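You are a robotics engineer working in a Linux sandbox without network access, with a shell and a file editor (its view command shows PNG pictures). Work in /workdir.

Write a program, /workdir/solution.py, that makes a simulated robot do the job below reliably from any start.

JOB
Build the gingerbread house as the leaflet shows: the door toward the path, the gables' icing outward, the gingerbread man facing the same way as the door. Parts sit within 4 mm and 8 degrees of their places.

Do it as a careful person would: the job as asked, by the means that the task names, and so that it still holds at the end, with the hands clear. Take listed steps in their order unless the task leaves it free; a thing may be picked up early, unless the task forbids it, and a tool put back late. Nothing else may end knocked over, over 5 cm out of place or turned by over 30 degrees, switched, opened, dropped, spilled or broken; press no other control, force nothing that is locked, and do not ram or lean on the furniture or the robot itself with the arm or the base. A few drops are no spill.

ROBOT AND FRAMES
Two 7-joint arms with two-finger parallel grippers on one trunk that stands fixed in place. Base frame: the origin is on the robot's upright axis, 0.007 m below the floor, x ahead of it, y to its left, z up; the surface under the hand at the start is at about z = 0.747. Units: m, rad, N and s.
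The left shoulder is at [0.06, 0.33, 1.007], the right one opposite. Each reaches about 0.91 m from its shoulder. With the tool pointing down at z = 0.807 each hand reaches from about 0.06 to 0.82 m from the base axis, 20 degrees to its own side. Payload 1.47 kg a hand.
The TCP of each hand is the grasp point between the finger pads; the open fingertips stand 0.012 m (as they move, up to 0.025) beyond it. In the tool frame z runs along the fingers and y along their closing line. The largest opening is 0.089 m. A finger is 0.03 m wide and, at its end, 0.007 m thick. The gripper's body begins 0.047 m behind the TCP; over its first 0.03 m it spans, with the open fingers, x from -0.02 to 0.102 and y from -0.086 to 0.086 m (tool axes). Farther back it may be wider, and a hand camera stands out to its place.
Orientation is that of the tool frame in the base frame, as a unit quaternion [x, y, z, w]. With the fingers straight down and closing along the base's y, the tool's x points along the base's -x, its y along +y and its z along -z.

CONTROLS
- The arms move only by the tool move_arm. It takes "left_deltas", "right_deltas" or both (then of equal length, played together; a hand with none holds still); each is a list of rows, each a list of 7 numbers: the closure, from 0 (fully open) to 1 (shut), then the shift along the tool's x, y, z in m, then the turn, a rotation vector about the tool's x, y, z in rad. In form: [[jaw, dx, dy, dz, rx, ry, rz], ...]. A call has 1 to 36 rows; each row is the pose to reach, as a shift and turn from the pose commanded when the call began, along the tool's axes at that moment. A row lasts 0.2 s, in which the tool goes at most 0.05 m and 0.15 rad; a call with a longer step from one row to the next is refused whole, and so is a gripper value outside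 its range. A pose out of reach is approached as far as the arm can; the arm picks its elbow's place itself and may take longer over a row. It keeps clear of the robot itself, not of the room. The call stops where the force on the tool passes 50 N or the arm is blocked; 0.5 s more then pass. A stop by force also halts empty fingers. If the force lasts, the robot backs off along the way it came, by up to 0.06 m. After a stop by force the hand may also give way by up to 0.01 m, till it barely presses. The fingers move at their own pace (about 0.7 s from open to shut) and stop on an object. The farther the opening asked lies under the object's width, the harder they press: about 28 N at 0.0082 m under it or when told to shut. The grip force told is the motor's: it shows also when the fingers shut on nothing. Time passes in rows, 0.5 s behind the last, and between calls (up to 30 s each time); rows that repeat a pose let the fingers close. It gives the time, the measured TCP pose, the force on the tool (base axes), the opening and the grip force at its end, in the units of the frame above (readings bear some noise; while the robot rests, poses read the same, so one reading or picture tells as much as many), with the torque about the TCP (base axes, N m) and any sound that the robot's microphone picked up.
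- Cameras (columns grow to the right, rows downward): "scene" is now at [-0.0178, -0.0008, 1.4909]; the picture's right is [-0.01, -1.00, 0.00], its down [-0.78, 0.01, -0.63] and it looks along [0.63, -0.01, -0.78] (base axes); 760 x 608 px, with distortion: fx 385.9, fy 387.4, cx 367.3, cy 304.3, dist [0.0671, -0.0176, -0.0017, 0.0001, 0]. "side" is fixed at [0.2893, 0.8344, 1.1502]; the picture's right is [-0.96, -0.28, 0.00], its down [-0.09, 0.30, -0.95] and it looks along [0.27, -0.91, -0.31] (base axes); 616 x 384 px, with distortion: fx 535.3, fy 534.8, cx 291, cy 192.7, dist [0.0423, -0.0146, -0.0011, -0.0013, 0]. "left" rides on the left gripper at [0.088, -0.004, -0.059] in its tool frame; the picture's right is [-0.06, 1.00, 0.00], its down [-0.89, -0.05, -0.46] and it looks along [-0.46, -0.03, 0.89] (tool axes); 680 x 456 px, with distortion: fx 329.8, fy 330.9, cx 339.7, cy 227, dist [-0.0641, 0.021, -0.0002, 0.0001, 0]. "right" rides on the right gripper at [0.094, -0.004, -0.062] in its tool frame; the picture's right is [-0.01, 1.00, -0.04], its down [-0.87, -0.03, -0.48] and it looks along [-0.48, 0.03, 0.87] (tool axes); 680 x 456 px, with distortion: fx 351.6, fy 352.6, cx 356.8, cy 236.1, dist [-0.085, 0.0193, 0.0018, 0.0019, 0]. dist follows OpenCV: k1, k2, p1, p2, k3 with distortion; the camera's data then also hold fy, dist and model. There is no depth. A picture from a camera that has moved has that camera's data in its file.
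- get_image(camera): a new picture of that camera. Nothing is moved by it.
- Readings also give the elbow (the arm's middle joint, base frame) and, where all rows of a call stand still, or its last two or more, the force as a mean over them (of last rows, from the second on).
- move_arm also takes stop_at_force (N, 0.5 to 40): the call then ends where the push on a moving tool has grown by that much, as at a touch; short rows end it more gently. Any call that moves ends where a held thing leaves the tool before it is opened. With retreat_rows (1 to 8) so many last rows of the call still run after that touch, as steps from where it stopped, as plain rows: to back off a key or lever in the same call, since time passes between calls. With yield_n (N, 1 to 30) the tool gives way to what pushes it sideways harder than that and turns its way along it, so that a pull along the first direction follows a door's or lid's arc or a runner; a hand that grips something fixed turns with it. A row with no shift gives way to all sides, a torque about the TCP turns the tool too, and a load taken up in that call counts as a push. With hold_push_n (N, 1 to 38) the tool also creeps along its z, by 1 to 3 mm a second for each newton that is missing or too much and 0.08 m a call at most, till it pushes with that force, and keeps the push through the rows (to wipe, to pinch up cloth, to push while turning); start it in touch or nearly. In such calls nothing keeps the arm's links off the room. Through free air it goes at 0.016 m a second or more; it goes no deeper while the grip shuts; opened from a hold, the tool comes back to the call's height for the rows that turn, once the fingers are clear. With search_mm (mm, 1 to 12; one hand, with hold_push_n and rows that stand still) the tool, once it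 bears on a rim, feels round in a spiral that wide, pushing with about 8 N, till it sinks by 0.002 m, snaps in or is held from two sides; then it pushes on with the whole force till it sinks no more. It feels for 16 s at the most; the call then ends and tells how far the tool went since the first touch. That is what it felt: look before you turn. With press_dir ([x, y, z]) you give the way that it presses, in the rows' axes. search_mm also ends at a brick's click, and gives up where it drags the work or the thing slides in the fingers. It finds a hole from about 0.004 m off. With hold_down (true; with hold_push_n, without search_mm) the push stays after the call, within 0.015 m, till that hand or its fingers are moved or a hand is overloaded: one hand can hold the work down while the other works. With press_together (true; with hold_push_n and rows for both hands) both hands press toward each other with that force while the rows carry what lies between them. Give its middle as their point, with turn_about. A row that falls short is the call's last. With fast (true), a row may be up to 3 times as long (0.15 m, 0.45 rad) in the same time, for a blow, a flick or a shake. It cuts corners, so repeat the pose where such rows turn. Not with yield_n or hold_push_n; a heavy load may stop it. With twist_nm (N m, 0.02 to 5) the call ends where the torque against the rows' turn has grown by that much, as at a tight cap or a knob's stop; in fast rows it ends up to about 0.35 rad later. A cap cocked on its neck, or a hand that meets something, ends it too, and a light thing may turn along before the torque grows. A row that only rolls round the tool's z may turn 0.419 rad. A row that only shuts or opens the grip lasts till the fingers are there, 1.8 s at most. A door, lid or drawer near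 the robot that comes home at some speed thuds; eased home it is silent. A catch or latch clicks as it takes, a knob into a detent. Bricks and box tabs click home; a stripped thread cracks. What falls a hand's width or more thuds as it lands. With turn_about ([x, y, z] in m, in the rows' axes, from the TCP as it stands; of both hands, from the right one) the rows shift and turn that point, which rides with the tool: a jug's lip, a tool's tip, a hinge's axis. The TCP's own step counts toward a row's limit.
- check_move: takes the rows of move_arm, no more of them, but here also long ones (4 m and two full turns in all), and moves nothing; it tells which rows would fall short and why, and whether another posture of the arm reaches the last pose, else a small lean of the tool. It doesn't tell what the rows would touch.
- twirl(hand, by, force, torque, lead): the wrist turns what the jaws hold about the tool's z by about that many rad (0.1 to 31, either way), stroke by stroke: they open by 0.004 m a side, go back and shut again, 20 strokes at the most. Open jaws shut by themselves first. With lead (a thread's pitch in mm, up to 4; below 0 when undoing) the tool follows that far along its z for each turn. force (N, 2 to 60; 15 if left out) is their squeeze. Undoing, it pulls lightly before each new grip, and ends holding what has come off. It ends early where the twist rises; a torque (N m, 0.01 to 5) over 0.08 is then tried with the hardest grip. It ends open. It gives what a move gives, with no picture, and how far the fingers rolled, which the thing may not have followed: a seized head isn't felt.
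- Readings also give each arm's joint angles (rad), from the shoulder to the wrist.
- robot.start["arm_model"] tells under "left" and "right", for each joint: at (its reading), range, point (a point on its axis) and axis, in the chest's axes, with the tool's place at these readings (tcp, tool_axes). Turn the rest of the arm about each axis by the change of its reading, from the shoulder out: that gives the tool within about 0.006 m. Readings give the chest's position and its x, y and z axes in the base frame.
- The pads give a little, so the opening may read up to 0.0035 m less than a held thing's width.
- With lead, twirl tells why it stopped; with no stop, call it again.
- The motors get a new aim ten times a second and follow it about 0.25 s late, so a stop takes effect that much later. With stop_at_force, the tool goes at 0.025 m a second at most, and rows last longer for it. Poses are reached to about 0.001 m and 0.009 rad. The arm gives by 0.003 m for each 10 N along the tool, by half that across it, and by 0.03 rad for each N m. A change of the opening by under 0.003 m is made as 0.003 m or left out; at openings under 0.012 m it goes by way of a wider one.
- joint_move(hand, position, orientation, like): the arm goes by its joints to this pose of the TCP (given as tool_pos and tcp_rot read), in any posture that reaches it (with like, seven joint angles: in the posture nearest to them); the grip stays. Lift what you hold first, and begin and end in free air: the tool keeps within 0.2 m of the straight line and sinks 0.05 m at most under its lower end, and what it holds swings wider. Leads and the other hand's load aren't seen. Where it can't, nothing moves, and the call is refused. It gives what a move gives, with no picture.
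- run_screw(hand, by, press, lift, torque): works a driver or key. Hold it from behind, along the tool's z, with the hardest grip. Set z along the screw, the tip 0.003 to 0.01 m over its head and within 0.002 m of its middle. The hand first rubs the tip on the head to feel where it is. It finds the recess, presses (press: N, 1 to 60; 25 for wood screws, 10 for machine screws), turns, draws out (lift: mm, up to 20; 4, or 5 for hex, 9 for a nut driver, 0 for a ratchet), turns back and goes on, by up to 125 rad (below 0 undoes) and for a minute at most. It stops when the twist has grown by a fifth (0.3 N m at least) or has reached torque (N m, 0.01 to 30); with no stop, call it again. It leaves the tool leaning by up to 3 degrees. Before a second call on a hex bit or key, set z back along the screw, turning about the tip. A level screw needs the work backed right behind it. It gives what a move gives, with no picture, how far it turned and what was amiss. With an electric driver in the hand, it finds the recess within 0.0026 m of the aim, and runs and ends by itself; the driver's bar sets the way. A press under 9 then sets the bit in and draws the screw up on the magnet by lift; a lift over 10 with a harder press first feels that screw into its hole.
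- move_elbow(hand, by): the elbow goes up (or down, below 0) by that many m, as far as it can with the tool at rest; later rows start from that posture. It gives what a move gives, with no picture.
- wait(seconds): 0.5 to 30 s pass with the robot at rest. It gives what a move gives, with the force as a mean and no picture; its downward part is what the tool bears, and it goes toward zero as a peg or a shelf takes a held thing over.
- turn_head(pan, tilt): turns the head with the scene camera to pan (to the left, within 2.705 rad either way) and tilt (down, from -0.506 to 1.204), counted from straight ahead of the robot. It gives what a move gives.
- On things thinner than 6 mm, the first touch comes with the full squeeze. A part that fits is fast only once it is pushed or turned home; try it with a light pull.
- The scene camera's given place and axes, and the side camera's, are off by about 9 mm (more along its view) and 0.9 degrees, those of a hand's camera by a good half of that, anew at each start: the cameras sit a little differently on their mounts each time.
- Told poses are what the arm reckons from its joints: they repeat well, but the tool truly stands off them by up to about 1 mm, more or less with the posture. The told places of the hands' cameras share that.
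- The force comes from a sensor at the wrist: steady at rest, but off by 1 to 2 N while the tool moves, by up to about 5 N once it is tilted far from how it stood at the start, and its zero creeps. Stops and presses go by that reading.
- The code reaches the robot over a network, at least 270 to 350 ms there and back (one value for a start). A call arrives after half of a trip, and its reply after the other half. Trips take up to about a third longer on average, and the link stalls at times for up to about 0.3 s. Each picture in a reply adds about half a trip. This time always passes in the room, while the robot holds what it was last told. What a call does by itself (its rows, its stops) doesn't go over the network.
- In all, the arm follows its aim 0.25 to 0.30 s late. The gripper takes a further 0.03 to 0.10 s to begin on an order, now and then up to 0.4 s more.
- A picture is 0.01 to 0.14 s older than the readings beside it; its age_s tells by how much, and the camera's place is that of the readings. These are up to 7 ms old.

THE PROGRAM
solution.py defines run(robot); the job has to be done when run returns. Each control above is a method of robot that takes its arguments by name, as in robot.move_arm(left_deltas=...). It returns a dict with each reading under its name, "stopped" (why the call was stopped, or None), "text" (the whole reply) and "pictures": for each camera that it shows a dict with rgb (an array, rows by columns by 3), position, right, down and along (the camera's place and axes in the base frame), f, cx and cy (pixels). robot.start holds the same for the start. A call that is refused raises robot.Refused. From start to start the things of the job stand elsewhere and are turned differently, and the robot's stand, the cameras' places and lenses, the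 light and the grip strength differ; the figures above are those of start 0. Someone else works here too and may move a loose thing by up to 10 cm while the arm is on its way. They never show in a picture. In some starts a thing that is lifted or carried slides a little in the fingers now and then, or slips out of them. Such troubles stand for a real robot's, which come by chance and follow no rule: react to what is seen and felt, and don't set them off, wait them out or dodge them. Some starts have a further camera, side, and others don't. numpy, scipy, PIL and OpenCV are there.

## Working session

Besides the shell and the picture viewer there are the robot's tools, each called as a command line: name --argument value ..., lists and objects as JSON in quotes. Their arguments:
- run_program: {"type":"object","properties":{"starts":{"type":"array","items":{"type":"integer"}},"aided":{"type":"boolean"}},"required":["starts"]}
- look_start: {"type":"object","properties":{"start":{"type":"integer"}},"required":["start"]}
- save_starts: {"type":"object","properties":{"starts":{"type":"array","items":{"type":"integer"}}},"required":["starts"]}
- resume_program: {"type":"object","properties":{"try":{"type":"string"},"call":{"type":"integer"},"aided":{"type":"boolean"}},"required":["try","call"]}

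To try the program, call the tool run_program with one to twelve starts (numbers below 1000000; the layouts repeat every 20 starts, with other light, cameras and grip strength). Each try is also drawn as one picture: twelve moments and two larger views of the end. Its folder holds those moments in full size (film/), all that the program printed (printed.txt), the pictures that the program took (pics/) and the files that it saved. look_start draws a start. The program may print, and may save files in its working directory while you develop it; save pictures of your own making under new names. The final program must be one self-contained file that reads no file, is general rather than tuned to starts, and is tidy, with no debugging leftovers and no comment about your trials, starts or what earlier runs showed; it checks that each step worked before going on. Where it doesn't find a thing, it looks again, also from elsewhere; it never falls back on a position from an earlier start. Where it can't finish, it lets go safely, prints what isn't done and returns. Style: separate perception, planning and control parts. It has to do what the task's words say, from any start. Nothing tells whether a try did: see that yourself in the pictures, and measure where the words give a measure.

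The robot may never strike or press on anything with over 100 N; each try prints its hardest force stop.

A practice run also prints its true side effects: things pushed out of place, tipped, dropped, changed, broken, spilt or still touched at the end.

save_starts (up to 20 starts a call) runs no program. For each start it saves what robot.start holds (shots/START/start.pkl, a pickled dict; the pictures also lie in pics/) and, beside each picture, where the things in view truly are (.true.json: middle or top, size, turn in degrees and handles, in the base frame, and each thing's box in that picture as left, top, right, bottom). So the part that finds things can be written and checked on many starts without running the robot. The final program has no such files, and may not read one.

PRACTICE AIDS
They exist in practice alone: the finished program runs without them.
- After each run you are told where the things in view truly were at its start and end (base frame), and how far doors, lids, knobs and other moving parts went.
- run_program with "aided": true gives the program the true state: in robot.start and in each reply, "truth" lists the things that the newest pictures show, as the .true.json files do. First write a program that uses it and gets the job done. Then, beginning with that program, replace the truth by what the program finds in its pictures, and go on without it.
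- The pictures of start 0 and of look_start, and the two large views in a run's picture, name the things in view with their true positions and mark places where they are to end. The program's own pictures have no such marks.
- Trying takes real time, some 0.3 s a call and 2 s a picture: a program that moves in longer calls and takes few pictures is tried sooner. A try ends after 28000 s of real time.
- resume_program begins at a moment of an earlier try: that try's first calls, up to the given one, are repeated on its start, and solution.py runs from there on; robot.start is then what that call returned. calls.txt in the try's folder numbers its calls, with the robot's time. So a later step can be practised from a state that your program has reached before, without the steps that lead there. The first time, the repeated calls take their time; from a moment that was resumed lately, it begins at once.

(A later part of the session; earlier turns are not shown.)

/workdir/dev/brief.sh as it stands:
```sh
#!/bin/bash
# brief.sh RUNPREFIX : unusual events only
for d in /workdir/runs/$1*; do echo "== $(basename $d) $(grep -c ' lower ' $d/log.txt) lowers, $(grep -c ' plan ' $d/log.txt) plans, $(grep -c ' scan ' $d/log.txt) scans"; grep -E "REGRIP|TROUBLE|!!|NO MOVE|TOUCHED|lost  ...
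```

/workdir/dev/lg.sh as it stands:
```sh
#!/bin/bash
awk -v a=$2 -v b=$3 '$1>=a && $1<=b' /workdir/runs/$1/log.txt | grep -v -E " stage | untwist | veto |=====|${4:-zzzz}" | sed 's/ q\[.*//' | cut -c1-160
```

run_program --starts '[87,91,92,93,94,95,96,97,98,100,104,110]'

```text
start 87: the program ran to its end; ended at 1115 s after 509 calls; force stops 0; side effects: none; picture: runs/039_start87/film.png
truly, at the start (base frame, m): house base middle [0.541, -0.064, 0.758], turned -100.0 degrees; door gable middle [0.492, 0.188, 0.808], turned 78.0 degrees; window gable middle [0.576, 0.181, 0.808], turned 82.0 degrees; side wall middle [0.4, 0.205, 0.789], turned 82.0 degrees; roof panel middle [0.423, -0.292, 0.769], turned -77.0 degrees; side wall middle [0.454, 0.197, 0.789], turned -99.0 degrees; roof panel middle [0.58, -0.411, 0.769], turned -143.0 degrees; gingerbread chimney middle [0.35, -0.433, 0.776], turned -43.0 degrees; gingerbread tree middle [0.342, 0.17, 0.792], turned 82.0 degrees; gingerbread man middle [0.353, 0.254, 0.789], turned 82.0 degrees; peppermint stick middle [0.411, -0.421, 0.783], turned 130.0 degrees; peppermint stick middle [0.498, -0.46, 0.783], turned -25.0 degrees; gingerbread board middle [0.462, 0.196, 0.756], turned -98.0 degrees; roof board middle [0.45, -0.371, 0.758], turned -102.0 degrees; gingerbread leaflet middle [0.802, -0.139, 0.879], turned -86.0 degrees
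truly, at the end (base frame, m): house base middle [0.541, -0.065, 0.758], turned -100.0 degrees; door gable middle [0.522, -0.062, 0.809], turned -100.0 degrees; window gable middle [0.619, -0.078, 0.809], turned 80.0 degrees; side wall middle [0.563, -0.116, 0.79], turned -10.0 degrees; roof panel middle [0.577, -0.033, 0.851], turned -100.0 degrees; side wall middle [0.579, -0.024, 0.79], turned -10.0 degrees; roof panel middle [0.564, -0.108, 0.851], turned -100.0 degrees; gingerbread chimney middle [0.57, -0.07, 0.883], turned 80.0 degrees; gingerbread tree middle [0.527, 0.031, 0.793], turned -100.0 degrees; gingerbread man middle [0.495, -0.15, 0.79], turned -100.0 degrees; peppermint stick middle [0.475, -0.017, 0.784], turned 47.0 degrees; peppermint stick middle [0.463, -0.088, 0.784], turned 175.0 degrees; roof board middle [0.45, -0.371, 0.758], turned -102.0 degrees
The gingerbread house is built.

start 91: the program ran to its end; ended at 1188 s after 529 calls; force stops 0; side effects: none; picture: runs/039_start91/film.png
truly, at the start (base frame, m): house base middle [0.514, -0.006, 0.761], turned -100.0 degrees; door gable middle [0.587, 0.221, 0.81], turned -101.0 degrees; window gable middle [0.523, 0.234, 0.81], turned -101.0 degrees; side wall middle [0.413, 0.256, 0.792], turned 79.0 degrees; roof panel middle [0.389, -0.214, 0.771], turned 3.0 degrees; side wall middle [0.466, 0.245, 0.792], turned 79.0 degrees; roof panel middle [0.519, -0.251, 0.771], turned 161.0 degrees; gingerbread chimney middle [0.321, -0.289, 0.778], turned 48.0 degrees; gingerbread tree middle [0.353, 0.225, 0.795], turned -98.0 degrees; gingerbread man middle [0.37, 0.307, 0.792], turned -102.0 degrees; peppermint stick middle [0.434, -0.309, 0.785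], turned 111.0 degrees; peppermint stick middle [0.495, -0.331, 0.785], turned 161.0 degrees; gingerbread board middle [0.474, 0.244, 0.759], turned -101.0 degrees; roof board middle [0.429, -0.26, 0.76], turned -97.0 degrees
truly, at the end (base frame, m): house base middle [0.514, -0.006, 0.761], turned -100.0 degrees; door gable middle [0.495, -0.003, 0.811], turned -100.0 degrees; window gable middle [0.592, -0.021, 0.811], turned 80.0 degrees; side wall middle [0.552, 0.034, 0.793], turned 169.0 degrees; roof panel middle [0.552, 0.025, 0.854], turned 80.0 degrees; side wall middle [0.536, -0.057, 0.793], turned 169.0 degrees; roof panel middle [0.537, -0.049, 0.854], turned -100.0 degrees; gingerbread chimney middle [0.544, -0.012, 0.885], turned -100.0 degrees; gingerbread tree middle [0.501, 0.09, 0.796], turned 80.0 degrees; gingerbread man middle [0.468, -0.092, 0.793], turned -101.0 degrees; peppermint stick middle [0.45, 0.043, 0.786], turned -19.0 degrees; peppermint stick middle [0.436, -0.028, 0.786], turned 23.0 degrees; roof board middle [0.429, -0.26, 0.76], turned -97.0 degrees; gingerbread board middle [0.474, 0.244, 0.759], turned -101.0 degrees; red t-shirt middle [0.382, -0.829, 0.781], its own corners (two of the hem, then the upper outer ends) [[0.461, -0.834, 0.75], [0.388, -0.834, 0.75], [0.345, -0.725, 0.75], [0.428, -0.912, 0.75]], the middle of its top edge [0.301, -0.797, 0.754], 21% lying open
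The gingerbread house is built.

start 92: the program ran to its end; ended at 1180 s after 512 calls; force stops 0; side effects: none; picture: runs/039_start92/film.png
truly, at the start (base frame, m): house base middle [0.498, 0.056, 0.744], turned -110.0 degrees; door gable middle [0.47, 0.32, 0.794], turned 97.0 degrees; window gable middle [0.534, 0.328, 0.794], turned 98.0 degrees; side wall middle [0.358, 0.307, 0.775], turned -84.0 degrees; roof panel middle [0.415, -0.154, 0.755], turned 72.0 degrees; side wall middle [0.412, 0.313, 0.775], turned 97.0 degrees; roof panel middle [0.626, -0.261, 0.754], turned 27.0 degrees; gingerbread chimney middle [0.392, -0.261, 0.762], turned -23.0 degrees; gingerbread tree middle [0.311, 0.259, 0.778], turned 97.0 degrees; gingerbread man middle [0.301, 0.342, 0.775], turned -80.0 degrees; peppermint stick middle [0.449, -0.263, 0.769], turned -9.0 degrees; peppermint stick middle [0.526, -0.273, 0.769], turned 174.0 degrees; roof board middle [0.477, -0.213, 0.744], turned -97.0 degrees; gingerbread board middle [0.42, 0.314, 0.742], turned -83.0 degrees; gingerbread leaflet middle [0.763, 0.116, 0.865], turned -90.0 degrees
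truly, at the end (base frame, m): house base middle [0.498, 0.056, 0.744], turned -110.0 degrees; door gable middle [0.48, 0.062, 0.795], turned -109.0 degrees; window gable middle [0.573, 0.03, 0.795], turned 70.0 degrees; side wall middle [0.542, 0.09, 0.776], turned -20.0 degrees; roof panel middle [0.54, 0.082, 0.837], turned -109.0 degrees; side wall middle [0.511, 0.002, 0.776], turned 160.0 degrees; roof panel middle [0.514, 0.01, 0.837], turned 71.0 degrees; gingerbread chimney middle [0.527, 0.046, 0.868], turned 71.0 degrees; gingerbread tree middle [0.501, 0.153, 0.779], turned -109.0 degrees; gingerbread man middle [0.439, -0.02, 0.776], turned -110.0 degrees; peppermint stick middle [0.442, 0.115, 0.77], turned 37.0 degrees; peppermint stick middle [0.417, 0.047, 0.77], turned 9.0 degrees; gingerbread board middle [0.42, 0.314, 0.742], turned -83.0 degrees
The gingerbread house is built.

start 93: the program ran to its end; ended at 1196 s after 534 calls; force stops 0; side effects: none; picture: runs/039_start93/film.png
truly, at the start (base frame, m): house base middle [0.599, 0.057, 0.749], turned -92.0 degrees; door gable middle [0.526, 0.283, 0.799], turned 93.0 degrees; window gable middle [0.573, 0.29, 0.799], turned -90.0 degrees; side wall middle [0.414, 0.278, 0.78], turned 93.0 degrees; roof panel middle [0.417, -0.146, 0.76], turned 27.0 degrees; side wall middle [0.443, 0.293, 0.78], turned 106.0 degrees; roof panel middle [0.571, -0.183, 0.76], turned 91.0 degrees; gingerbread chimney middle [0.466, -0.261, 0.767], turned -138.0 degrees; gingerbread tree middle [0.363, 0.234, 0.783], turned 91.0 degrees; gingerbread man middle [0.359, 0.318, 0.78], turned 93.0 degrees; peppermint stick middle [0.515, -0.298, 0.774], turned 151.0 degrees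; peppermint stick middle [0.57, -0.304, 0.774], turned 20.0 degrees; gingerbread board middle [0.476, 0.281, 0.747], turned -87.0 degrees; roof board middle [0.511, -0.22, 0.749], turned -93.0 degrees
truly, at the end (base frame, m): house base middle [0.599, 0.057, 0.749], turned -92.0 degrees; door gable middle [0.579, 0.057, 0.8], turned -92.0 degrees; window gable middle [0.678, 0.054, 0.8], turned 88.0 degrees; side wall middle [0.631, 0.102, 0.781], turned 177.0 degrees; roof panel middle [0.631, 0.094, 0.842], turned -92.0 degrees; side wall middle [0.627, 0.009, 0.781], turned -3.0 degrees; roof panel middle [0.628, 0.017, 0.842], turned -92.0 degrees; gingerbread chimney middle [0.629, 0.056, 0.874], turned 88.0 degrees; gingerbread tree middle [0.573, 0.149, 0.784], turned -92.0 degrees; gingerbread man middle [0.565, -0.035, 0.781], turned -93.0 degrees; peppermint stick middle [0.529, 0.096, 0.775], turned -80.0 degrees; peppermint stick middle [0.526, 0.024, 0.775], turned -142.0 degrees; gingerbread board middle [0.476, 0.281, 0.747], turned -87.0 degrees
The gingerbread house is built.

start 94: the program ran to its end; ended at 1199 s after 544 calls; force stops 0; side effects: none; picture: runs/039_start94/film.png
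truly, at the start (base frame, m): house base middle [0.477, -0.068, 0.758], turned -98.0 degrees; door gable middle [0.473, 0.167, 0.808], turned 82.0 degrees; window gable middle [0.537, 0.158, 0.808], turned 82.0 degrees; side wall middle [0.362, 0.183, 0.789], turned 82.0 degrees; roof panel middle [0.33, -0.311, 0.769], turned -72.0 degrees; side wall middle [0.415, 0.175, 0.789], turned 82.0 degrees; roof panel middle [0.506, -0.316, 0.769], turned 11.0 degrees; gingerbread chimney middle [0.359, -0.414, 0.776], turned 147.0 degrees; gingerbread tree middle [0.331, 0.229, 0.792], turned -92.0 degrees; gingerbread man middle [0.303, 0.149, 0.789], turned 82.0 degrees; peppermint stick middle [0.446, -0.395, 0.783], turned 108.0 degrees; peppermint stick middle [0.497, -0.427, 0.783], turned 57.0 degrees; gingerbread board middle [0.423, 0.174, 0.756], turned -98.0 degrees; roof board middle [0.42, -0.345, 0.758], turned -91.0 degrees; gingerbread leaflet middle [0.745, -0.074, 0.879], turned -96.0 degrees
truly, at the end (base frame, m): house base middle [0.477, -0.068, 0.758], turned -98.0 degrees; door gable middle [0.459, -0.066, 0.809], turned -98.0 degrees; window gable middle [0.556, -0.08, 0.809], turned 82.0 degrees; side wall middle [0.514, -0.027, 0.79], turned 172.0 degrees; roof panel middle [0.503, -0.111, 0.851], turned 82.0 degrees; side wall middle [0.501, -0.118, 0.79], turned -8.0 degrees; roof panel middle [0.513, -0.035, 0.851], turned -98.0 degrees; gingerbread chimney middle [0.507, -0.073, 0.882], turned 82.0 degrees; gingerbread tree middle [0.46, 0.027, 0.793], turned 83.0 degrees; gingerbread man middle [0.435, -0.156, 0.79], turned -98.0 degrees; peppermint stick middle [0.401, -0.094, 0.784], turned -70.0 degrees; peppermint stick middle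 [0.411, -0.023, 0.784], turned -166.0 degrees; roof board middle [0.42, -0.345, 0.758], turned -91.0 degrees
The gingerbread house is built.

start 95: the program ran to its end; ended at 1456 s after 658 calls; force stops 0; side effects: none; picture: runs/039_start95/film.png
truly, at the start (base frame, m): house base middle [0.548, 0.085, 0.752], turned -92.0 degrees; door gable middle [0.612, 0.301, 0.802], turned -108.0 degrees; window gable middle [0.55, 0.32, 0.802], turned -107.0 degrees; side wall middle [0.423, 0.364, 0.783], turned 69.0 degrees; roof panel middle [0.508, -0.118, 0.763], turned 101.0 degrees; side wall middle [0.495, 0.338, 0.783], turned 73.0 degrees; roof panel middle [0.645, -0.18, 0.763], turned -101.0 degrees; gingerbread chimney middle [0.404, -0.201, 0.77], turned 41.0 degrees; gingerbread tree middle [0.405, 0.41, 0.786], turned 73.0 degrees; gingerbread man middle [0.38, 0.33, 0.783], turned -111.0 degrees; peppermint stick middle [0.501, -0.226, 0.777], turned 80.0 degrees; peppermint stick middle [0.586, -0.239, 0.777], turned 149.0 degrees; gingerbread board middle [0.503, 0.335, 0.75], turned -107.0 degrees; roof board middle [0.524, -0.186, 0.752], turned -106.0 degrees
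truly, at the end (base frame, m): house base middle [0.548, 0.085, 0.752], turned -92.0 degrees; door gable middle [0.529, 0.085, 0.803], turned -92.0 degrees; window gable middle [0.627, 0.082, 0.803], turned 88.0 degrees; side wall middle [0.58, 0.13, 0.784], turned 178.0 degrees; roof panel middle [0.581, 0.121, 0.845], turned -92.0 degrees; side wall middle [0.577, 0.037, 0.784], turned 178.0 degrees; roof panel middle [0.577, 0.045, 0.845], turned 88.0 degrees; gingerbread chimney middle [0.579, 0.083, 0.876], turned -92.0 degrees; gingerbread tree middle [0.522, 0.178, 0.787], turned -91.0 degrees; gingerbread man middle [0.516, -0.007, 0.784], turned -91.0 degrees; peppermint stick middle [0.477, 0.123, 0.778], turned 27.0 degrees; peppermint stick middle [0.475, 0.05, 0.778], turned 100.0 degrees; gingerbread board middle [0.503, 0.335, 0.75], turned -107.0 degrees
peppermint stick: it met something on its way in
peppermint stick: the part slipped out of the fingers
peppermint stick: the part slipped out of the fingers
The gingerbread house is built.

start 96: the program ran to its end; ended at 1171 s after 542 calls; force stops 0; side effects: none; picture: runs/039_start96/film.png
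truly, at the start (base frame, m): house base middle [0.604, 0.043, 0.749], turned -103.0 degrees; door gable middle [0.553, 0.289, 0.798], turned 80.0 degrees; window gable middle [0.617, 0.278, 0.798], turned 80.0 degrees; side wall middle [0.424, 0.319, 0.78], turned 78.0 degrees; roof panel middle [0.47, -0.184, 0.759], turned 91.0 degrees; side wall middle [0.496, 0.3, 0.78], turned 80.0 degrees; roof panel middle [0.713, -0.267, 0.756], turned 36.0 degrees; gingerbread chimney middle [0.44, -0.273, 0.766], turned 132.0 degrees; gingerbread tree middle [0.368, 0.28, 0.783], turned 79.0 degrees; gingerbread man middle [0.398, 0.361, 0.78], turned 80.0 degrees; peppermint stick middle [0.532, -0.306, 0.773], turned -35.0 degrees; peppermint stick middle [0.616, -0.281, 0.773], turned 33.0 degrees; gingerbread board middle [0.504, 0.298, 0.747], turned -100.0 degrees; roof board middle [0.534, -0.228, 0.748], turned -95.0 degrees
truly, at the end (base frame, m): house base middle [0.604, 0.043, 0.749], turned -103.0 degrees; door gable middle [0.586, 0.047, 0.799], turned -103.0 degrees; window gable middle [0.682, 0.025, 0.799], turned 77.0 degrees; side wall middle [0.624, -0.009, 0.781], turned 167.0 degrees; roof panel middle [0.643, 0.073, 0.842], turned -103.0 degrees; side wall middle [0.644, 0.081, 0.781], turned -13.0 degrees; roof panel middle [0.626, -0.002, 0.842], turned -103.0 degrees; gingerbread chimney middle [0.632, 0.036, 0.873], turned -103.0 degrees; gingerbread tree middle [0.596, 0.14, 0.784], turned 77.0 degrees; gingerbread man middle [0.555, -0.041, 0.781], turned -103.0 degrees; peppermint stick middle [0.542, 0.094, 0.774], turned 30.0 degrees; peppermint stick middle [0.526, 0.024, 0.774], turned -133.0 degrees; gingerbread board middle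 [0.504, 0.299, 0.747], turned -100.0 degrees
side wall: the part slipped out of the fingers
The gingerbread house is built.

start 97: the program ran to its end; ended at 1218 s after 534 calls; force stops 0; side effects: none; picture: runs/039_start97/film.png
truly, at the start (base frame, m): house base middle [0.551, -0.01, 0.749], turned -7.0 degrees; door gable middle [0.516, 0.233, 0.799], turned 95.0 degrees; window gable middle [0.581, 0.238, 0.799], turned -85.0 degrees; side wall middle [0.405, 0.224, 0.78], turned 95.0 degrees; roof panel middle [0.462, -0.247, 0.76], turned 99.0 degrees; side wall middle [0.459, 0.228, 0.78], turned 95.0 degrees; roof panel middle [0.618, -0.284, 0.76], turned 98.0 degrees; gingerbread chimney middle [0.445, -0.346, 0.767], turned 167.0 degrees; gingerbread tree middle [0.355, 0.178, 0.783], turned 95.0 degrees; gingerbread man middle [0.349, 0.261, 0.78], turned 94.0 degrees; peppermint stick middle [0.544, -0.36, 0.774], turned 69.0 degrees; peppermint stick middle [0.595, -0.373, 0.774], turned 81.0 degrees; gingerbread board middle [0.467, 0.229, 0.747], turned -85.0 degrees; roof board middle [0.543, -0.298, 0.749], turned -90.0 degrees; gingerbread leaflet middle [0.815, 0.021, 0.87], turned -86.0 degrees
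truly, at the end (base frame, m): house base middle [0.551, -0.01, 0.749], turned -7.0 degrees; door gable middle [0.549, -0.03, 0.8], turned -7.0 degrees; window gable middle [0.561, 0.069, 0.8], turned 173.0 degrees; side wall middle [0.601, 0.014, 0.781], turned -97.0 degrees; roof panel middle [0.593, 0.015, 0.842], turned -7.0 degrees; side wall middle [0.509, 0.025, 0.781], turned 83.0 degrees; roof panel middle [0.517, 0.025, 0.842], turned 173.0 degrees; gingerbread chimney middle [0.555, 0.021, 0.874], turned 173.0 degrees; gingerbread tree middle [0.457, -0.028, 0.784], turned -7.0 degrees; gingerbread man middle [0.64, -0.051, 0.781], turned -7.0 degrees; peppermint stick middle [0.579, -0.086, 0.775], turned 24.0 degrees; peppermint stick middle [0.507, -0.077, 0.775], turned -19.0 degrees
The gingerbread house is built.

start 98: the program ran to its end; ended at 1305 s after 594 calls; force stops 0; side effects: none; picture: runs/039_start98/film.png
truly, at the start (base frame, m): house base middle [0.611, 0.006, 0.761], turned -75.0 degrees; door gable middle [0.653, 0.299, 0.81], turned -71.0 degrees; window gable middle [0.591, 0.277, 0.81], turned -71.0 degrees; side wall middle [0.486, 0.24, 0.792], turned 109.0 degrees; roof panel middle [0.516, -0.262, 0.771], turned 100.0 degrees; side wall middle [0.516, 0.259, 0.792], turned 111.0 degrees; roof panel middle [0.661, -0.248, 0.771], turned 100.0 degrees; gingerbread chimney middle [0.502, -0.35, 0.778], turned -177.0 degrees; gingerbread tree middle [0.422, 0.263, 0.795], turned 109.0 degrees; gingerbread man middle [0.449, 0.183, 0.792], turned 109.0 degrees; peppermint stick middle [0.593, -0.384, 0.785], turned -88.0 degrees; peppermint stick middle [0.648, -0.346, 0.785], turned -30.0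 degrees; gingerbread board middle [0.544, 0.261, 0.759], turned -71.0 degrees; roof board middle [0.592, -0.302, 0.76], turned -80.0 degrees
truly, at the end (base frame, m): house base middle [0.611, 0.006, 0.761], turned -75.0 degrees; door gable middle [0.592, 0.0, 0.811], turned -74.0 degrees; window gable middle [0.687, 0.027, 0.811], turned 105.0 degrees; side wall middle [0.652, -0.031, 0.793], turned 15.0 degrees; roof panel middle [0.63, 0.05, 0.854], turned 105.0 degrees; side wall middle [0.627, 0.059, 0.793], turned -165.0 degrees; roof panel middle [0.65, -0.023, 0.854], turned -75.0 degrees; gingerbread chimney middle [0.64, 0.014, 0.885], turned 105.0 degrees; gingerbread tree middle [0.557, 0.087, 0.796], turned -74.0 degrees; gingerbread man middle [0.606, -0.091, 0.793], turned -74.0 degrees; peppermint stick middle [0.551, -0.048, 0.786], turned -116.0 degrees; peppermint stick middle [0.531, 0.022, 0.786], turned 158.0 degrees
side wall: the part slipped out of the fingers
The gingerbread house is built.

start 100: the program ran to its end; ended at 1471 s after 665 calls; force stops 0; side effects: none; picture: runs/039_start100/film.png
truly, at the start (base frame, m): house base middle [0.598, 0.034, 0.759], turned 108.0 degrees; door gable middle [0.681, 0.278, 0.809], turned 93.0 degrees; window gable middle [0.633, 0.284, 0.809], turned 94.0 degrees; side wall middle [0.521, 0.275, 0.79], turned -86.0 degrees; roof panel middle [0.466, -0.208, 0.77], turned -150.0 degrees; side wall middle [0.575, 0.279, 0.79], turned 94.0 degrees; roof panel middle [0.622, -0.209, 0.77], turned -101.0 degrees; gingerbread chimney middle [0.444, -0.325, 0.772], turned 85.0 degrees; gingerbread tree middle [0.471, 0.229, 0.793], turned -86.0 degrees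; gingerbread man middle [0.465, 0.313, 0.79], turned -86.0 degrees; peppermint stick middle [0.55, -0.318, 0.784], turned 152.0 degrees; peppermint stick middle [0.611, -0.327, 0.784], turned -2.0 degrees; gingerbread board middle [0.583, 0.28, 0.757], turned -86.0 degrees; roof board middle [0.554, -0.238, 0.759], turned -98.0 degrees
truly, at the end (base frame, m): house base middle [0.598, 0.034, 0.759], turned 108.0 degrees; door gable middle [0.616, 0.04, 0.81], turned 108.0 degrees; window gable middle [0.523, 0.01, 0.81], turned -72.0 degrees; side wall middle [0.554, 0.069, 0.791], turned 18.0 degrees; roof panel middle [0.579, -0.012, 0.852], turned -72.0 degrees; side wall middle [0.583, -0.02, 0.791], turned -162.0 degrees; roof panel middle [0.558, 0.061, 0.852], turned -72.0 degrees; gingerbread chimney middle [0.57, 0.025, 0.884], turned -72.0 degrees; gingerbread tree middle [0.655, -0.044, 0.794], turned -71.0 degrees; gingerbread man middle [0.599, 0.131, 0.791], turned 108.0 degrees; peppermint stick middle [0.678, 0.021, 0.785], turned -178.0 degrees; peppermint stick middle [0.656, 0.09, 0.785], turned -26.0 degrees
roof panel: it is not where it was
tree: the part slipped out of the fingers
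peppermint stick: the part slipped out of the fingers
The gingerbread house is built.

start 104: the program ran to its end; ended at 1184 s after 522 calls; force stops 0; side effects: none; picture: runs/039_start104/film.png
truly, at the start (base frame, m): house base middle [0.626, -0.065, 0.759], turned -92.0 degrees; door gable middle [0.593, 0.198, 0.808], turned 76.0 degrees; window gable middle [0.656, 0.182, 0.808], turned 77.0 degrees; side wall middle [0.484, 0.224, 0.79], turned 76.0 degrees; roof panel middle [0.469, -0.283, 0.769], turned -93.0 degrees; side wall middle [0.537, 0.211, 0.79], turned 75.0 degrees; roof panel middle [0.617, -0.286, 0.769], turned 83.0 degrees; gingerbread chimney middle [0.43, -0.452, 0.76], turned -162.0 degrees; gingerbread tree middle [0.423, 0.196, 0.793], turned 76.0 degrees; gingerbread man middle [0.443, 0.278, 0.79], turned 76.0 degrees; peppermint stick middle [0.525, -0.392, 0.783], turned 140.0 degrees; peppermint stick middle [0.616, -0.37, 0.783], turned 82.0 degrees; gingerbread board middle [0.545, 0.209, 0.757], turned -104.0 degrees; roof board middle [0.553, -0.323, 0.758], turned -93.0 degrees
truly, at the end (base frame, m): house base middle [0.626, -0.065, 0.759], turned -92.0 degrees; door gable middle [0.607, -0.065, 0.809], turned -91.0 degrees; window gable middle [0.705, -0.068, 0.809], turned 88.0 degrees; side wall middle [0.655, -0.113, 0.791], turned -2.0 degrees; roof panel middle [0.655, -0.104, 0.852], turned 88.0 degrees; side wall middle [0.659, -0.02, 0.791], turned 178.0 degrees; roof panel middle [0.657, -0.028, 0.852], turned 88.0 degrees; gingerbread chimney middle [0.655, -0.066, 0.883], turned -92.0 degrees; gingerbread tree middle [0.599, 0.028, 0.794], turned -91.0 degrees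; gingerbread man middle [0.593, -0.156, 0.791], turned -92.0 degrees; peppermint stick middle [0.555, -0.027, 0.784], turned 29.0 degrees; peppermint stick middle [0.553, -0.099, 0.784], turned -123.0 degrees; roof board middle [0.553, -0.323, 0.758], turned -93.0 degrees
The gingerbread house is built.

start 110: the program ran to its end; ended at 1157 s after 542 calls; force stops 0; side effects: none; picture: runs/039_start110/film.png
truly, at the start (base frame, m): house base middle [0.647, -0.023, 0.757], turned -76.0 degrees; door gable middle [0.582, 0.233, 0.806], turned 101.0 degrees; window gable middle [0.646, 0.245, 0.806], turned 101.0 degrees; side wall middle [0.472, 0.212, 0.788], turned 101.0 degrees; roof panel middle [0.548, -0.27, 0.767], turned 54.0 degrees; side wall middle [0.526, 0.222, 0.788], turned 101.0 degrees; roof panel middle [0.689, -0.249, 0.767], turned 108.0 degrees; gingerbread chimney middle [0.574, -0.412, 0.774], turned 57.0 degrees; gingerbread tree middle [0.413, 0.243, 0.791], turned 101.0 degrees; gingerbread man middle [0.428, 0.161, 0.788], turned 99.0 degrees; peppermint stick middle [0.63, -0.391, 0.781], turned 173.0 degrees; peppermint stick middle [0.693, -0.359, 0.781], turned 48.0 degrees; gingerbread board middle [0.533, 0.223, 0.755], turned -79.0 degrees; roof board middle [0.627, -0.31, 0.756], turned -72.0 degrees
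truly, at the end (base frame, m): house base middle [0.647, -0.023, 0.757], turned -76.0 degrees; door gable middle [0.628, -0.028, 0.807], turned -76.0 degrees; window gable middle [0.724, -0.004, 0.807], turned 104.0 degrees; side wall middle [0.688, -0.061, 0.789], turned 14.0 degrees; roof panel middle [0.687, -0.052, 0.85], turned 104.0 degrees; side wall middle [0.666, 0.03, 0.789], turned -166.0 degrees; roof panel middle [0.667, 0.021, 0.85], turned 104.0 degrees; gingerbread chimney middle [0.676, -0.016, 0.881], turned 104.0 degrees; gingerbread tree middle [0.596, 0.06, 0.792], turned -76.0 degrees; gingerbread man middle [0.64, -0.12, 0.789], turned -76.0 degrees; peppermint stick middle [0.568, -0.005, 0.782], turned 70.0 degrees; peppermint stick middle [0.586, -0.075, 0.782], turned 37.0 degrees
The gingerbread house is built.
```

```bash
cd /workdir; dev/brief.sh 039; python3 dev/gap.py 039; grep -h -E " final | END " runs/039*/log.txt | cut -c1-420
```

```text
== 039_start100 12 lowers, 15 plans, 7 scans
246 533 TROUBLE it is not where it was
273 578 scan [ 622.8 -208.7 747. ] 8 lost ['roof panel']
419 941 TROUBLE the part slipped out of the fingers
   x2
574 1264 plan right peppermint stick w12 pen1.1 cost 8.9 tilt 60>30  REGRIP
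== 039_start104 11 lowers, 11 plans, 3 scans
262 571 TROUBLE the left arm found no way
   x2
== 039_start110 11 lowers, 11 plans, 3 scans
262 570 TROUBLE the left arm found no way
   x8
== 039_start87 11 lowers, 11 plans, 3 scans
== 039_start91 13 lowers, 11 plans, 3 scans
296 644 carry TOUCHED [ 526.6 -163.4 849. ]
336 740 carry TOUCHED [499.1 -72.4 939.1]
== 039_start92 11 lowers, 11 plans, 3 scans
385 881 carry TOUCHED [375.7 210.8 817.3]
== 039_start93 11 lowers, 11 plans, 4 scans
== 039_start94 12 lowers, 11 plans, 4 scans
== 039_start95 11 lowers, 13 plans, 7 scans
464 1066 TROUBLE it met something on its way in
556 1261 TROUBLE the part slipped out of the fingers
   x2
== 039_start96 11 lowers, 12 plans, 4 scans
217 445 TROUBLE the part slipped out of the fingers
== 039_start97 11 lowers, 11 plans, 4 scans
== 039_start98 12 lowers, 13 plans, 4 scans
221 466 TROUBLE the part slipped out of the fingers
251 529 plan right side wall w68 pen1.7 cost 15.2 tilt 50>45  REGRIP
301 648 TROUBLE the right arm found no way
   x2
tart100 [(39, 599, 'l', '4/23', 50), (41, 329, 'r', '5/7', 44)] mid: [(39, 599, 'l', '4/23', 50), (45, 586, 'l', '19/23', 100), (53, 222, 'l', '9/15', 68)]
tart104 [(32, 402, 'r', '15/17', 100), (33, 228, 'l', '12/14', 88)] mid: [(40, 281, 'l', '4/22', 50), (51, 268, 'l', '16/22', 100)]
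tart110 [(15, 302, 'r', '5/7', 39), (32, 292, 'l', '15/17', 100)] mid: [(73, 231, 'l', '3/7', 81)]
start87 [(33, 445, 'l', '2/18', 34), (37, 432, 'l', '15/18', 100)] mid: []
start91 [(32, 234, 'l', '13/15', 99), (32, 237, 'l', '1/7', 32)] mid: []
start92 [(38, 149, 'r', '15/17', 100), (39, 153, 'l', '1/6', 39)] mid: []
start93 [(30, 388, 'l', '4/6', 32), (30, 391, 'l', '1/8', 30)] mid: []
start94 [(35, 199, 'r', '1/7', 35), (36, 196, 'r', '13/15', 89)] mid: []
start95 [(24, 473, 'l', '13/16', 100), (24, 484, 'r', '5/7', 26)] mid: []
start96 [(36, 395, 'r', '13/15', 100), (39, 164, 'l', '5/7', 57)] mid: []
start97 [(12, 201, 'l', '5/7', 53), (29, 223, 'r', '17/19', 100)] mid: [(40, 192, 'l', '8/15', 54)]
start98 [(20, 357, 'r', '5/7', 32), (30, 355, 'r', '16/16', 36)] mid: [(55, 326, 'r', '6/23', 82), (71, 307, 'r', '15/23', 100)]
663 1464 final [('door', [-0.2, 0.2, -0.2]), ('wind', [-0.3, -0.3, -0.4]), ('side', [-0.1, 0.8, -0.1]), ('side', [0.7, 0.3, -0.3]), ('roof', [-0.3, 2.0, -0.4]), ('roof', [0.5, -0.5, -0.2]), ('chim', [0.1, -0.6, 0.4]), ('ging', [-0.4, -0.4, -0.4]), ('tree', [0.6, -0.2, -0.3]), ('pepp', [-0.5, -0.1, -0.4]), ('pepp', [-0.6, 0.1, -0.4])]
665 1471 END real 2248 waiting 1810 pics 182
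519 1172 final [('door', [0.5, -0.1, -0.1]), ('wind', [-0.6, -0.0, -0.8]), ('side', [-0.8, 0.2, -0.2]), ('side', [0.4, 1.2, -0.4]), ('roof', [-0.4, -0.2, -0.1]), ('roof', [0.3, 0.7, -0.5]), ('chim', [0.0, -1.1, 0.8]), ('ging', [-0.9, 0.4, -0.0]), ('tree', [-0.3, 0.4, -0.1]), ('pepp', [-0.5, 0.2, -0.2]), ('pepp', [-0.5, 0.1, -0.2])]
522 1184 END real 1829 waiting 1479 pics 137
539 1147 final [('door', [0.7, -0.3, -0.2]), ('wind', [0.4, 0.5, -0.7]), ('side', [-0.3, 1.0, -0.7]), ('side', [0.7, 1.1, -0.8]), ('roof', [-0.5, -0.2, -0.6]), ('roof', [0.1, 1.9, -0.7]), ('chim', [-0.2, 0.3, 0.2]), ('ging', [0.4, 0.4, -0.4]), ('tree', [-0.9, -0.0, -0.3]), ('pepp', [-0.1, -0.2, -0.5]), ('pepp', [0.3, 0.4, -0.6])]
542 1157 END real 1812 waiting 1449 pics 137
506 1103 final [('door', [0.4, 0.2, -0.2]), ('wind', [0.1, -0.2, -0.4]), ('side', [-0.5, 0.7, -0.2]), ('side', [1.0, 0.3, -0.4]), ('roof', [0.1, 0.8, -0.3]), ('roof', [0.7, 0.8, -0.4]), ('chim', [0.5, 0.3, 0.2]), ('ging', [-0.0, -0.2, -0.3]), ('tree', [-0.0, 0.3, -0.3]), ('pepp', [-0.1, -0.3, -0.7]), ('pepp', [-0.3, -0.5, -0.6])]
509 1115 END real 1724 waiting 1388 pics 137
526 1176 final [('door', [0.1, -0.5, -0.4]), ('wind', [0.2, 0.5, -0.5]), ('side', [-0.6, 0.3, -0.1]), ('side', [1.1, 0.2, -0.1]), ('roof', [-0.2, 1.2, -0.4]), ('roof', [0.6, 0.6, -0.6]), ('chim', [0.3, 0.7, 0.5]), ('ging', [0.5, 0.1, -0.2]), ('tree', [-0.1, 0.5, -0.2]), ('pepp', [-0.4, -0.0, -0.4]), ('pepp', [-0.2, -0.2, -0.4])]
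529 1188 END real 1849 waiting 1518 pics 145
509 1168 final [('door', [0.1, 0.2, -0.2]), ('wind', [-0.3, 0.0, -0.4]), ('side', [-0.4, 0.6, -0.6]), ('side', [0.6, 0.6, 0.1]), ('roof', [-0.3, 1.2, 0.0]), ('roof', [0.4, 1.2, -0.5]), ('chim', [0.2, 0.7, 0.7]), ('ging', [-0.3, 0.7, -0.2]), ('tree', [-0.3, 0.3, -0.3]), ('pepp', [0.0, -0.0, -0.4]), ('pepp', [0.3, -0.3, -0.5])]
512 1179 END real 1848 waiting 1490 pics 139
532 1188 final [('door', [0.5, -0.5, -0.6]), ('wind', [0.8, 0.4, -0.9]), ('side', [-0.5, 0.4, -0.4]), ('side', [0.9, 0.2, -0.4]), ('roof', [-0.2, 0.3, -0.4]), ('roof', [0.5, 0.6, -0.6]), ('chim', [0.3, 0.4, 0.5]), ('ging', [0.7, -0.4, -0.3]), ('tree', [0.2, 0.5, -0.6]), ('pepp', [0.0, 0.3, -0.5]), ('pepp', [0.1, 0.2, -0.4])]
534 1196 END real 1848 waiting 1499 pics 145
541 1184 final [('door', [0.4, -0.1, -0.4]), ('wind', [0.3, 0.4, -0.7]), ('side', [-0.3, 0.2, -0.6]), ('side', [1.0, 0.8, -0.2]), ('roof', [-0.2, 0.4, -0.3]), ('roof', [0.6, 1.1, -0.7]), ('chim', [0.1, 0.1, 0.4]), ('ging', [0.3, 0.2, -0.2]), ('tree', [-0.5, -0.1, -0.4]), ('pepp', [-0.3, -0.4, -0.5]), ('pepp', [-0.1, -0.4, -0.5])]
544 1199 END real 1831 waiting 1475 pics 147
655 1446 final [('door', [-0.1, -0.1, -0.6]), ('wind', [0.1, -0.2, -0.5]), ('side', [-0.3, 0.3, -0.5]), ('side', [0.5, 0.2, -0.3]), ('roof', [0.2, 1.5, -0.2]), ('roof', [0.9, -0.1, -0.5]), ('chim', [0.7, 0.5, 0.5]), ('ging', [0.7, 0.6, -0.2]), ('tree', [-0.2, 0.5, -0.4]), ('pepp', [0.3, -0.1, -0.3]), ('pepp', [0.4, 0.1, -0.2])]
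658 1456 END real 2167 waiting 1779 pics 175
540 1162 final [('door', [0.3, -0.1, 0.2]), ('wind', [0.2, 0.1, -0.8]), ('side', [-0.6, 0.8, -0.2]), ('side', [0.9, 0.0, -0.3]), ('roof', [0.4, 1.0, -0.4]), ('roof', [0.7, 0.7, -0.7]), ('chim', [0.1, -1.5, 0.5]), ('ging', [0.3, 0.0, -0.4]), ('tree', [-0.3, 0.5, -0.4]), ('pepp', [-0.3, -0.2, -0.5]), ('pepp', [-0.0, 0.2, -0.5])]
542 1170 END real 1757 waiting 1424 pics 147
531 1206 final [('door', [0.3, -0.5, -0.0]), ('wind', [0.4, 0.3, 0.1]), ('side', [-0.4, -0.1, -0.2]), ('side', [0.4, -0.3, -0.5]), ('roof', [-0.2, 0.3, -0.8]), ('roof', [0.7, 0.1, -0.5]), ('chim', [0.3, 0.6, 0.3]), ('ging', [0.8, -0.2, -0.3]), ('tree', [0.5, 0.5, -0.3]), ('pepp', [0.1, 0.6, -0.5]), ('pepp', [0.1, 0.5, -0.4])]
534 1218 END real 1894 waiting 1532 pics 145
592 1298 final [('door', [0.7, -0.1, -0.6]), ('wind', [0.4, 0.5, -0.9]), ('side', [-0.4, 0.6, -0.4]), ('side', [0.4, 0.1, -0.2]), ('roof', [-0.1, 0.6, -0.8]), ('roof', [0.6, 0.4, -0.8]), ('chim', [0.3, 0.8, -0.0]), ('ging', [0.8, 0.4, -0.7]), ('tree', [-0.6, -0.0, -0.8]), ('pepp', [-0.5, -0.1, -0.8]), ('pepp', [0.6, -0.1, -0.7])]
594 1304 END real 2014 waiting 1651 pics 155
```

View /workdir/runs/039_start100/film.png

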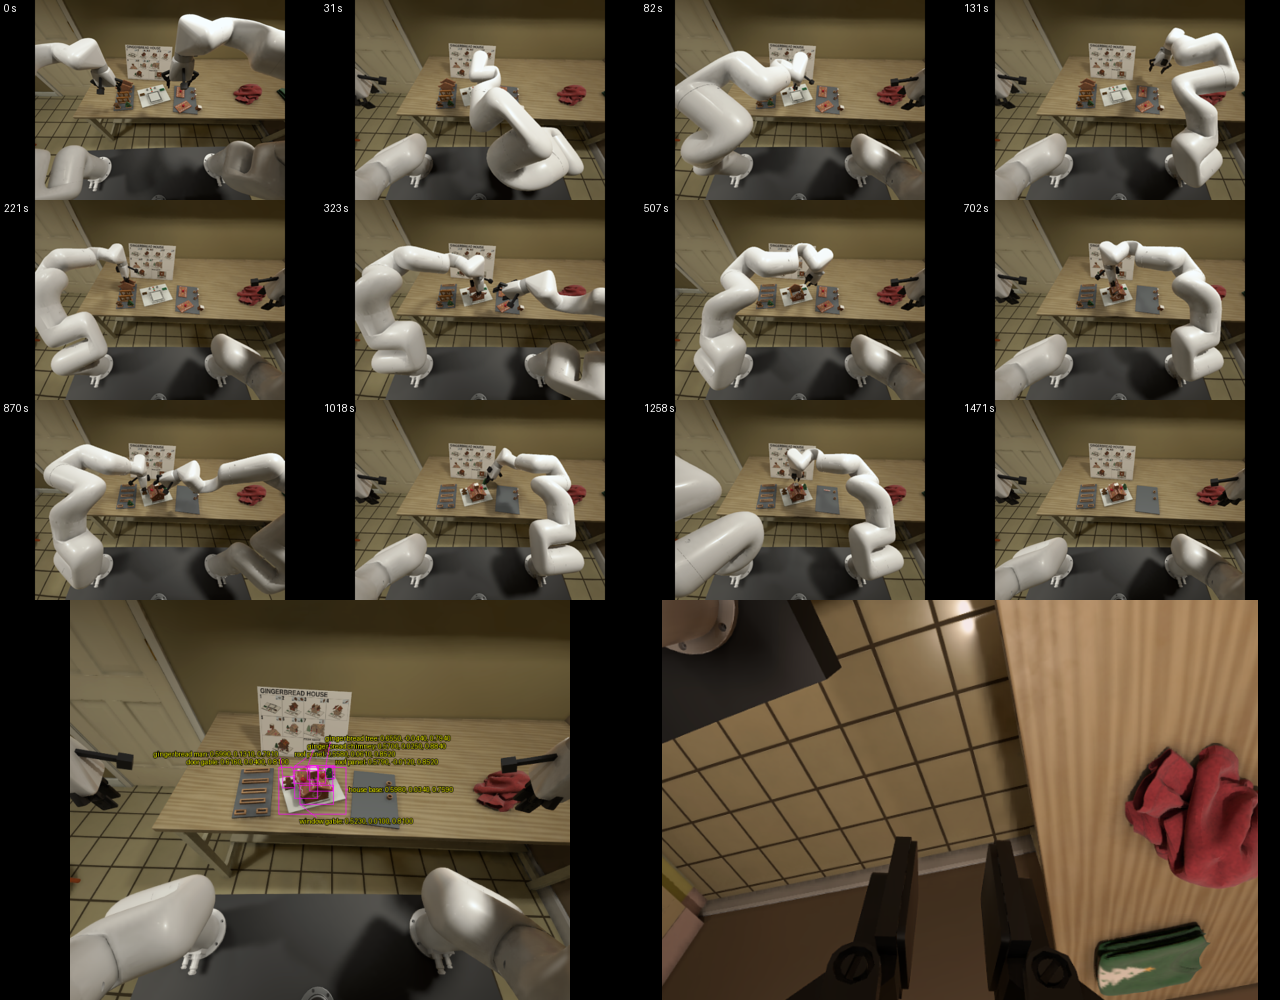

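```bash
cd /workdir; dev/lg.sh 039_start95 440 600 "anchor|base True" ; dev/lg.sh 039_start91 285 345 "anchor|base True"
```

```text
442 992 refit tree 2 1.23 [ 0.2 0.6 -0.2][-0.2 0. 0.1] tilt 0.3
442 992 refit roof panel 2 0.93 [-0.8 0.1 -0.7][ 0.3 -0. -0.1] tilt 34.9
446 1016 plan right peppermint stick w12 pen0.0 cost 0.3 tilt 0>0 from [ 501.5 -225.7 776.3] 36s
450 1023 refit peppermint stick 1 1.09 [ 0.3 0. -0. ][0.1 0.1 0. ] tilt 0.2
452 1026 refit peppermint stick 1 1.05 [ 0.1 -0. -0. ][-0. 0.2 -0. ] tilt 0.1
454 1031 close True 0.0117 14.5
458 1057 carry ok [478. 124.1 838.6]
462 1061 hand 2 0.73 [-0.1 0.2 -0.1][-0.1 -0. 0. ] tilt 0.2
464 1066 TROUBLE it met something on its way in
471 1088 carry ok [385.8 60.8 828.9]
475 1093 hand 2 0.97 [ 1. -0.4 -11.5][-0.1 0.1 -0.1] tilt 0.2
479 1098 hand 2 0.99 [-0. -0.2 0.1][-0. 0. -0.] tilt 0.2
481 1105 lower 9.3 err [ 0.3 -0.8 9.3][-0. -0.1 0.1]
512 1159 fixture house base 8 1.11 [-0.4 -0.3 -0.3][0. 0. 0.]
512 1159 refit tree 8 1.21 [-0.6 -0. -0.3][-0.1 0.1 0.1] tilt 0.3
512 1159 refit gingerbread man 8 1.04 [ 0.3 -0.2 -0.3][-0. 0. 0.3] tilt 0.1
512 1159 refit peppermint stick 8 1.31 [-0.8 0. -0.2][ 0.2 -0.2 -0. ] tilt 0.3
512 1159 scan [385. 60. 740.2] 8 lost []
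513 1159 plan left peppermint stick w12 pen0.1 cost 0.3 tilt 15>15 from [385.1 59.3 767.5] 26s
517 1177 refit peppermint stick 1 1.09 [ 0.1 -0. -0. ][-0. 0.1 -0. ] tilt 0.2
519 1180 refit peppermint stick 1 1.08 [-0.3 -0.3 0. ][ 0.1 -0. -0. ] tilt 0.2
521 1185 close True 0.0117 14.7
524 1195 carry ok [466.7 116.6 837. ]
528 1202 hand 2 1.00 [-0. -0.2 0.1][-0. -3.2 0. ] tilt 3.2
532 1207 hand 2 1.02 [-0.1 -0.1 0. ][ 0.1 -0. -0. ] tilt 0.2
534 1216 lower -0.2 err [ 0.6 -0.3 -0.2][ 0.1 -0.3 0. ]
543 1230 refit peppermint stick 2 1.22 [-0.5 0.1 -0.3][ 0. -0.1 0. ] tilt 0.1
543 1230 refit tree 2 1.27 [ 0.3 -0.1 -0.1][-0.2 0.2 -0.1] tilt 0.6
546 1242 plan right peppermint stick w12 pen0.0 cost 0.2 tilt 1>0 from [ 586.1 -238.2 776.4] 17s
549 1247 refit peppermint stick 1 1.23 [ 0.1 -0.3 -0. ][-0.1 0.2 -0. ] tilt 0.4
551 1250 refit peppermint stick 1 1.28 [ 0.1 0. -0. ][-0.1 0.3 -0. ] tilt 0.1
553 1255 close True 0.0117 17.5
556 1261 !! stopped in row 6 (right hand): the held thing left the tool; the commanded pose is now the measured one []
556 1261 TROUBLE the part slipped out of the fingers
582 1298 fixture roof board 8 1.02 [ 0.1 -0.2 -0. ][-0. 0. 0.]
582 1298 scan [ 567.8 -204.2 740.2] 8 lost []
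582 1298 found peppermint stick [ 573.1 -216.1 776.5] up [-0.0, -0.0, 1.0] 1.29 1.29 0.00
583 1298 plan right peppermint stick w12 pen0.0 cost 0.2 tilt 0>0 from [ 573.1 -216.1 776.5] 15s
587 1319 refit peppermint stick 1 1.26 [-0. 0.1 -0. ][-0. 0.1 -0. ] tilt 0.0
589 1321 refit peppermint stick 1 1.02 [-0.1 0.1 0. ][-0.1 -0. 0. ] tilt 0.1
591 1327 close True 0.0117 14.6
595 1346 carry ok [475.6 51.3 840.2]
599 1350 hand 2 0.82 [-0.3 0.1 0.5][-0.2 -2.1 -0. ] tilt 1.8
285 620 plan right roof panel w19 pen0.0 cost 0.4 tilt 0>35 from [ 519.4 -251.5 771.1] 18s
289 626 refit roof panel 1 1.17 [-0.1 -0.1 0. ][ 0. -0.1 -0. ] tilt 0.2
291 629 refit roof panel 1 1.18 [-0.1 -0.1 -0. ][0. 0.1 0. ] tilt 0.2
293 635 close True 0.0185 16.1
296 644 carry TOUCHED [ 526.6 -163.4 849. ]
301 652 hand 2 0.96 [0.2 0.1 0.5][-0.4 0.4 0.1] tilt 29.6
306 670 carry ok [534.3 -58.7 910.2]
310 675 hand 2 0.97 [ 0.1 -0. 0. ][0.1 0.1 0.1] tilt 35.6
314 680 hand 2 1.00 [-0. 0. 0.][ 0. 0. -0.] tilt 35.1
316 688 lower -0.7 err [ 0.5 0.3 -0.4][-0.2 0.1 0.4]
324 703 refit roof panel 2 1.25 [ 2.5 0.5 -0.7][-0.2 0. -0. ] tilt 35.0
324 703 refit roof panel 2 1.13 [1.4 0.1 0.2][-0.2 0.2 0.2] tilt 35.6
325 703 plan right chimney w26 pen0.0 cost 0.2 tilt 15>15 from [ 320.9 -289.5 777.8] 6s
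329 713 refit chimney 1 1.31 [-0.2 -0.1 0. ][-0. 0.3 -0.1] tilt 0.3
331 716 refit chimney 1 1.27 [-0.3 -0. 0. ][-0. 0.3 -0.1] tilt 0.6
333 722 close True 0.0259 16.9
336 740 carry TOUCHED [499.1 -72.4 939.1]
341 747 hand 2 0.92 [-0. -0. 0.2][ 0.1 0. -0.1] tilt 1.1
345 760 carry ok [541.6 -18.5 949.6]
```

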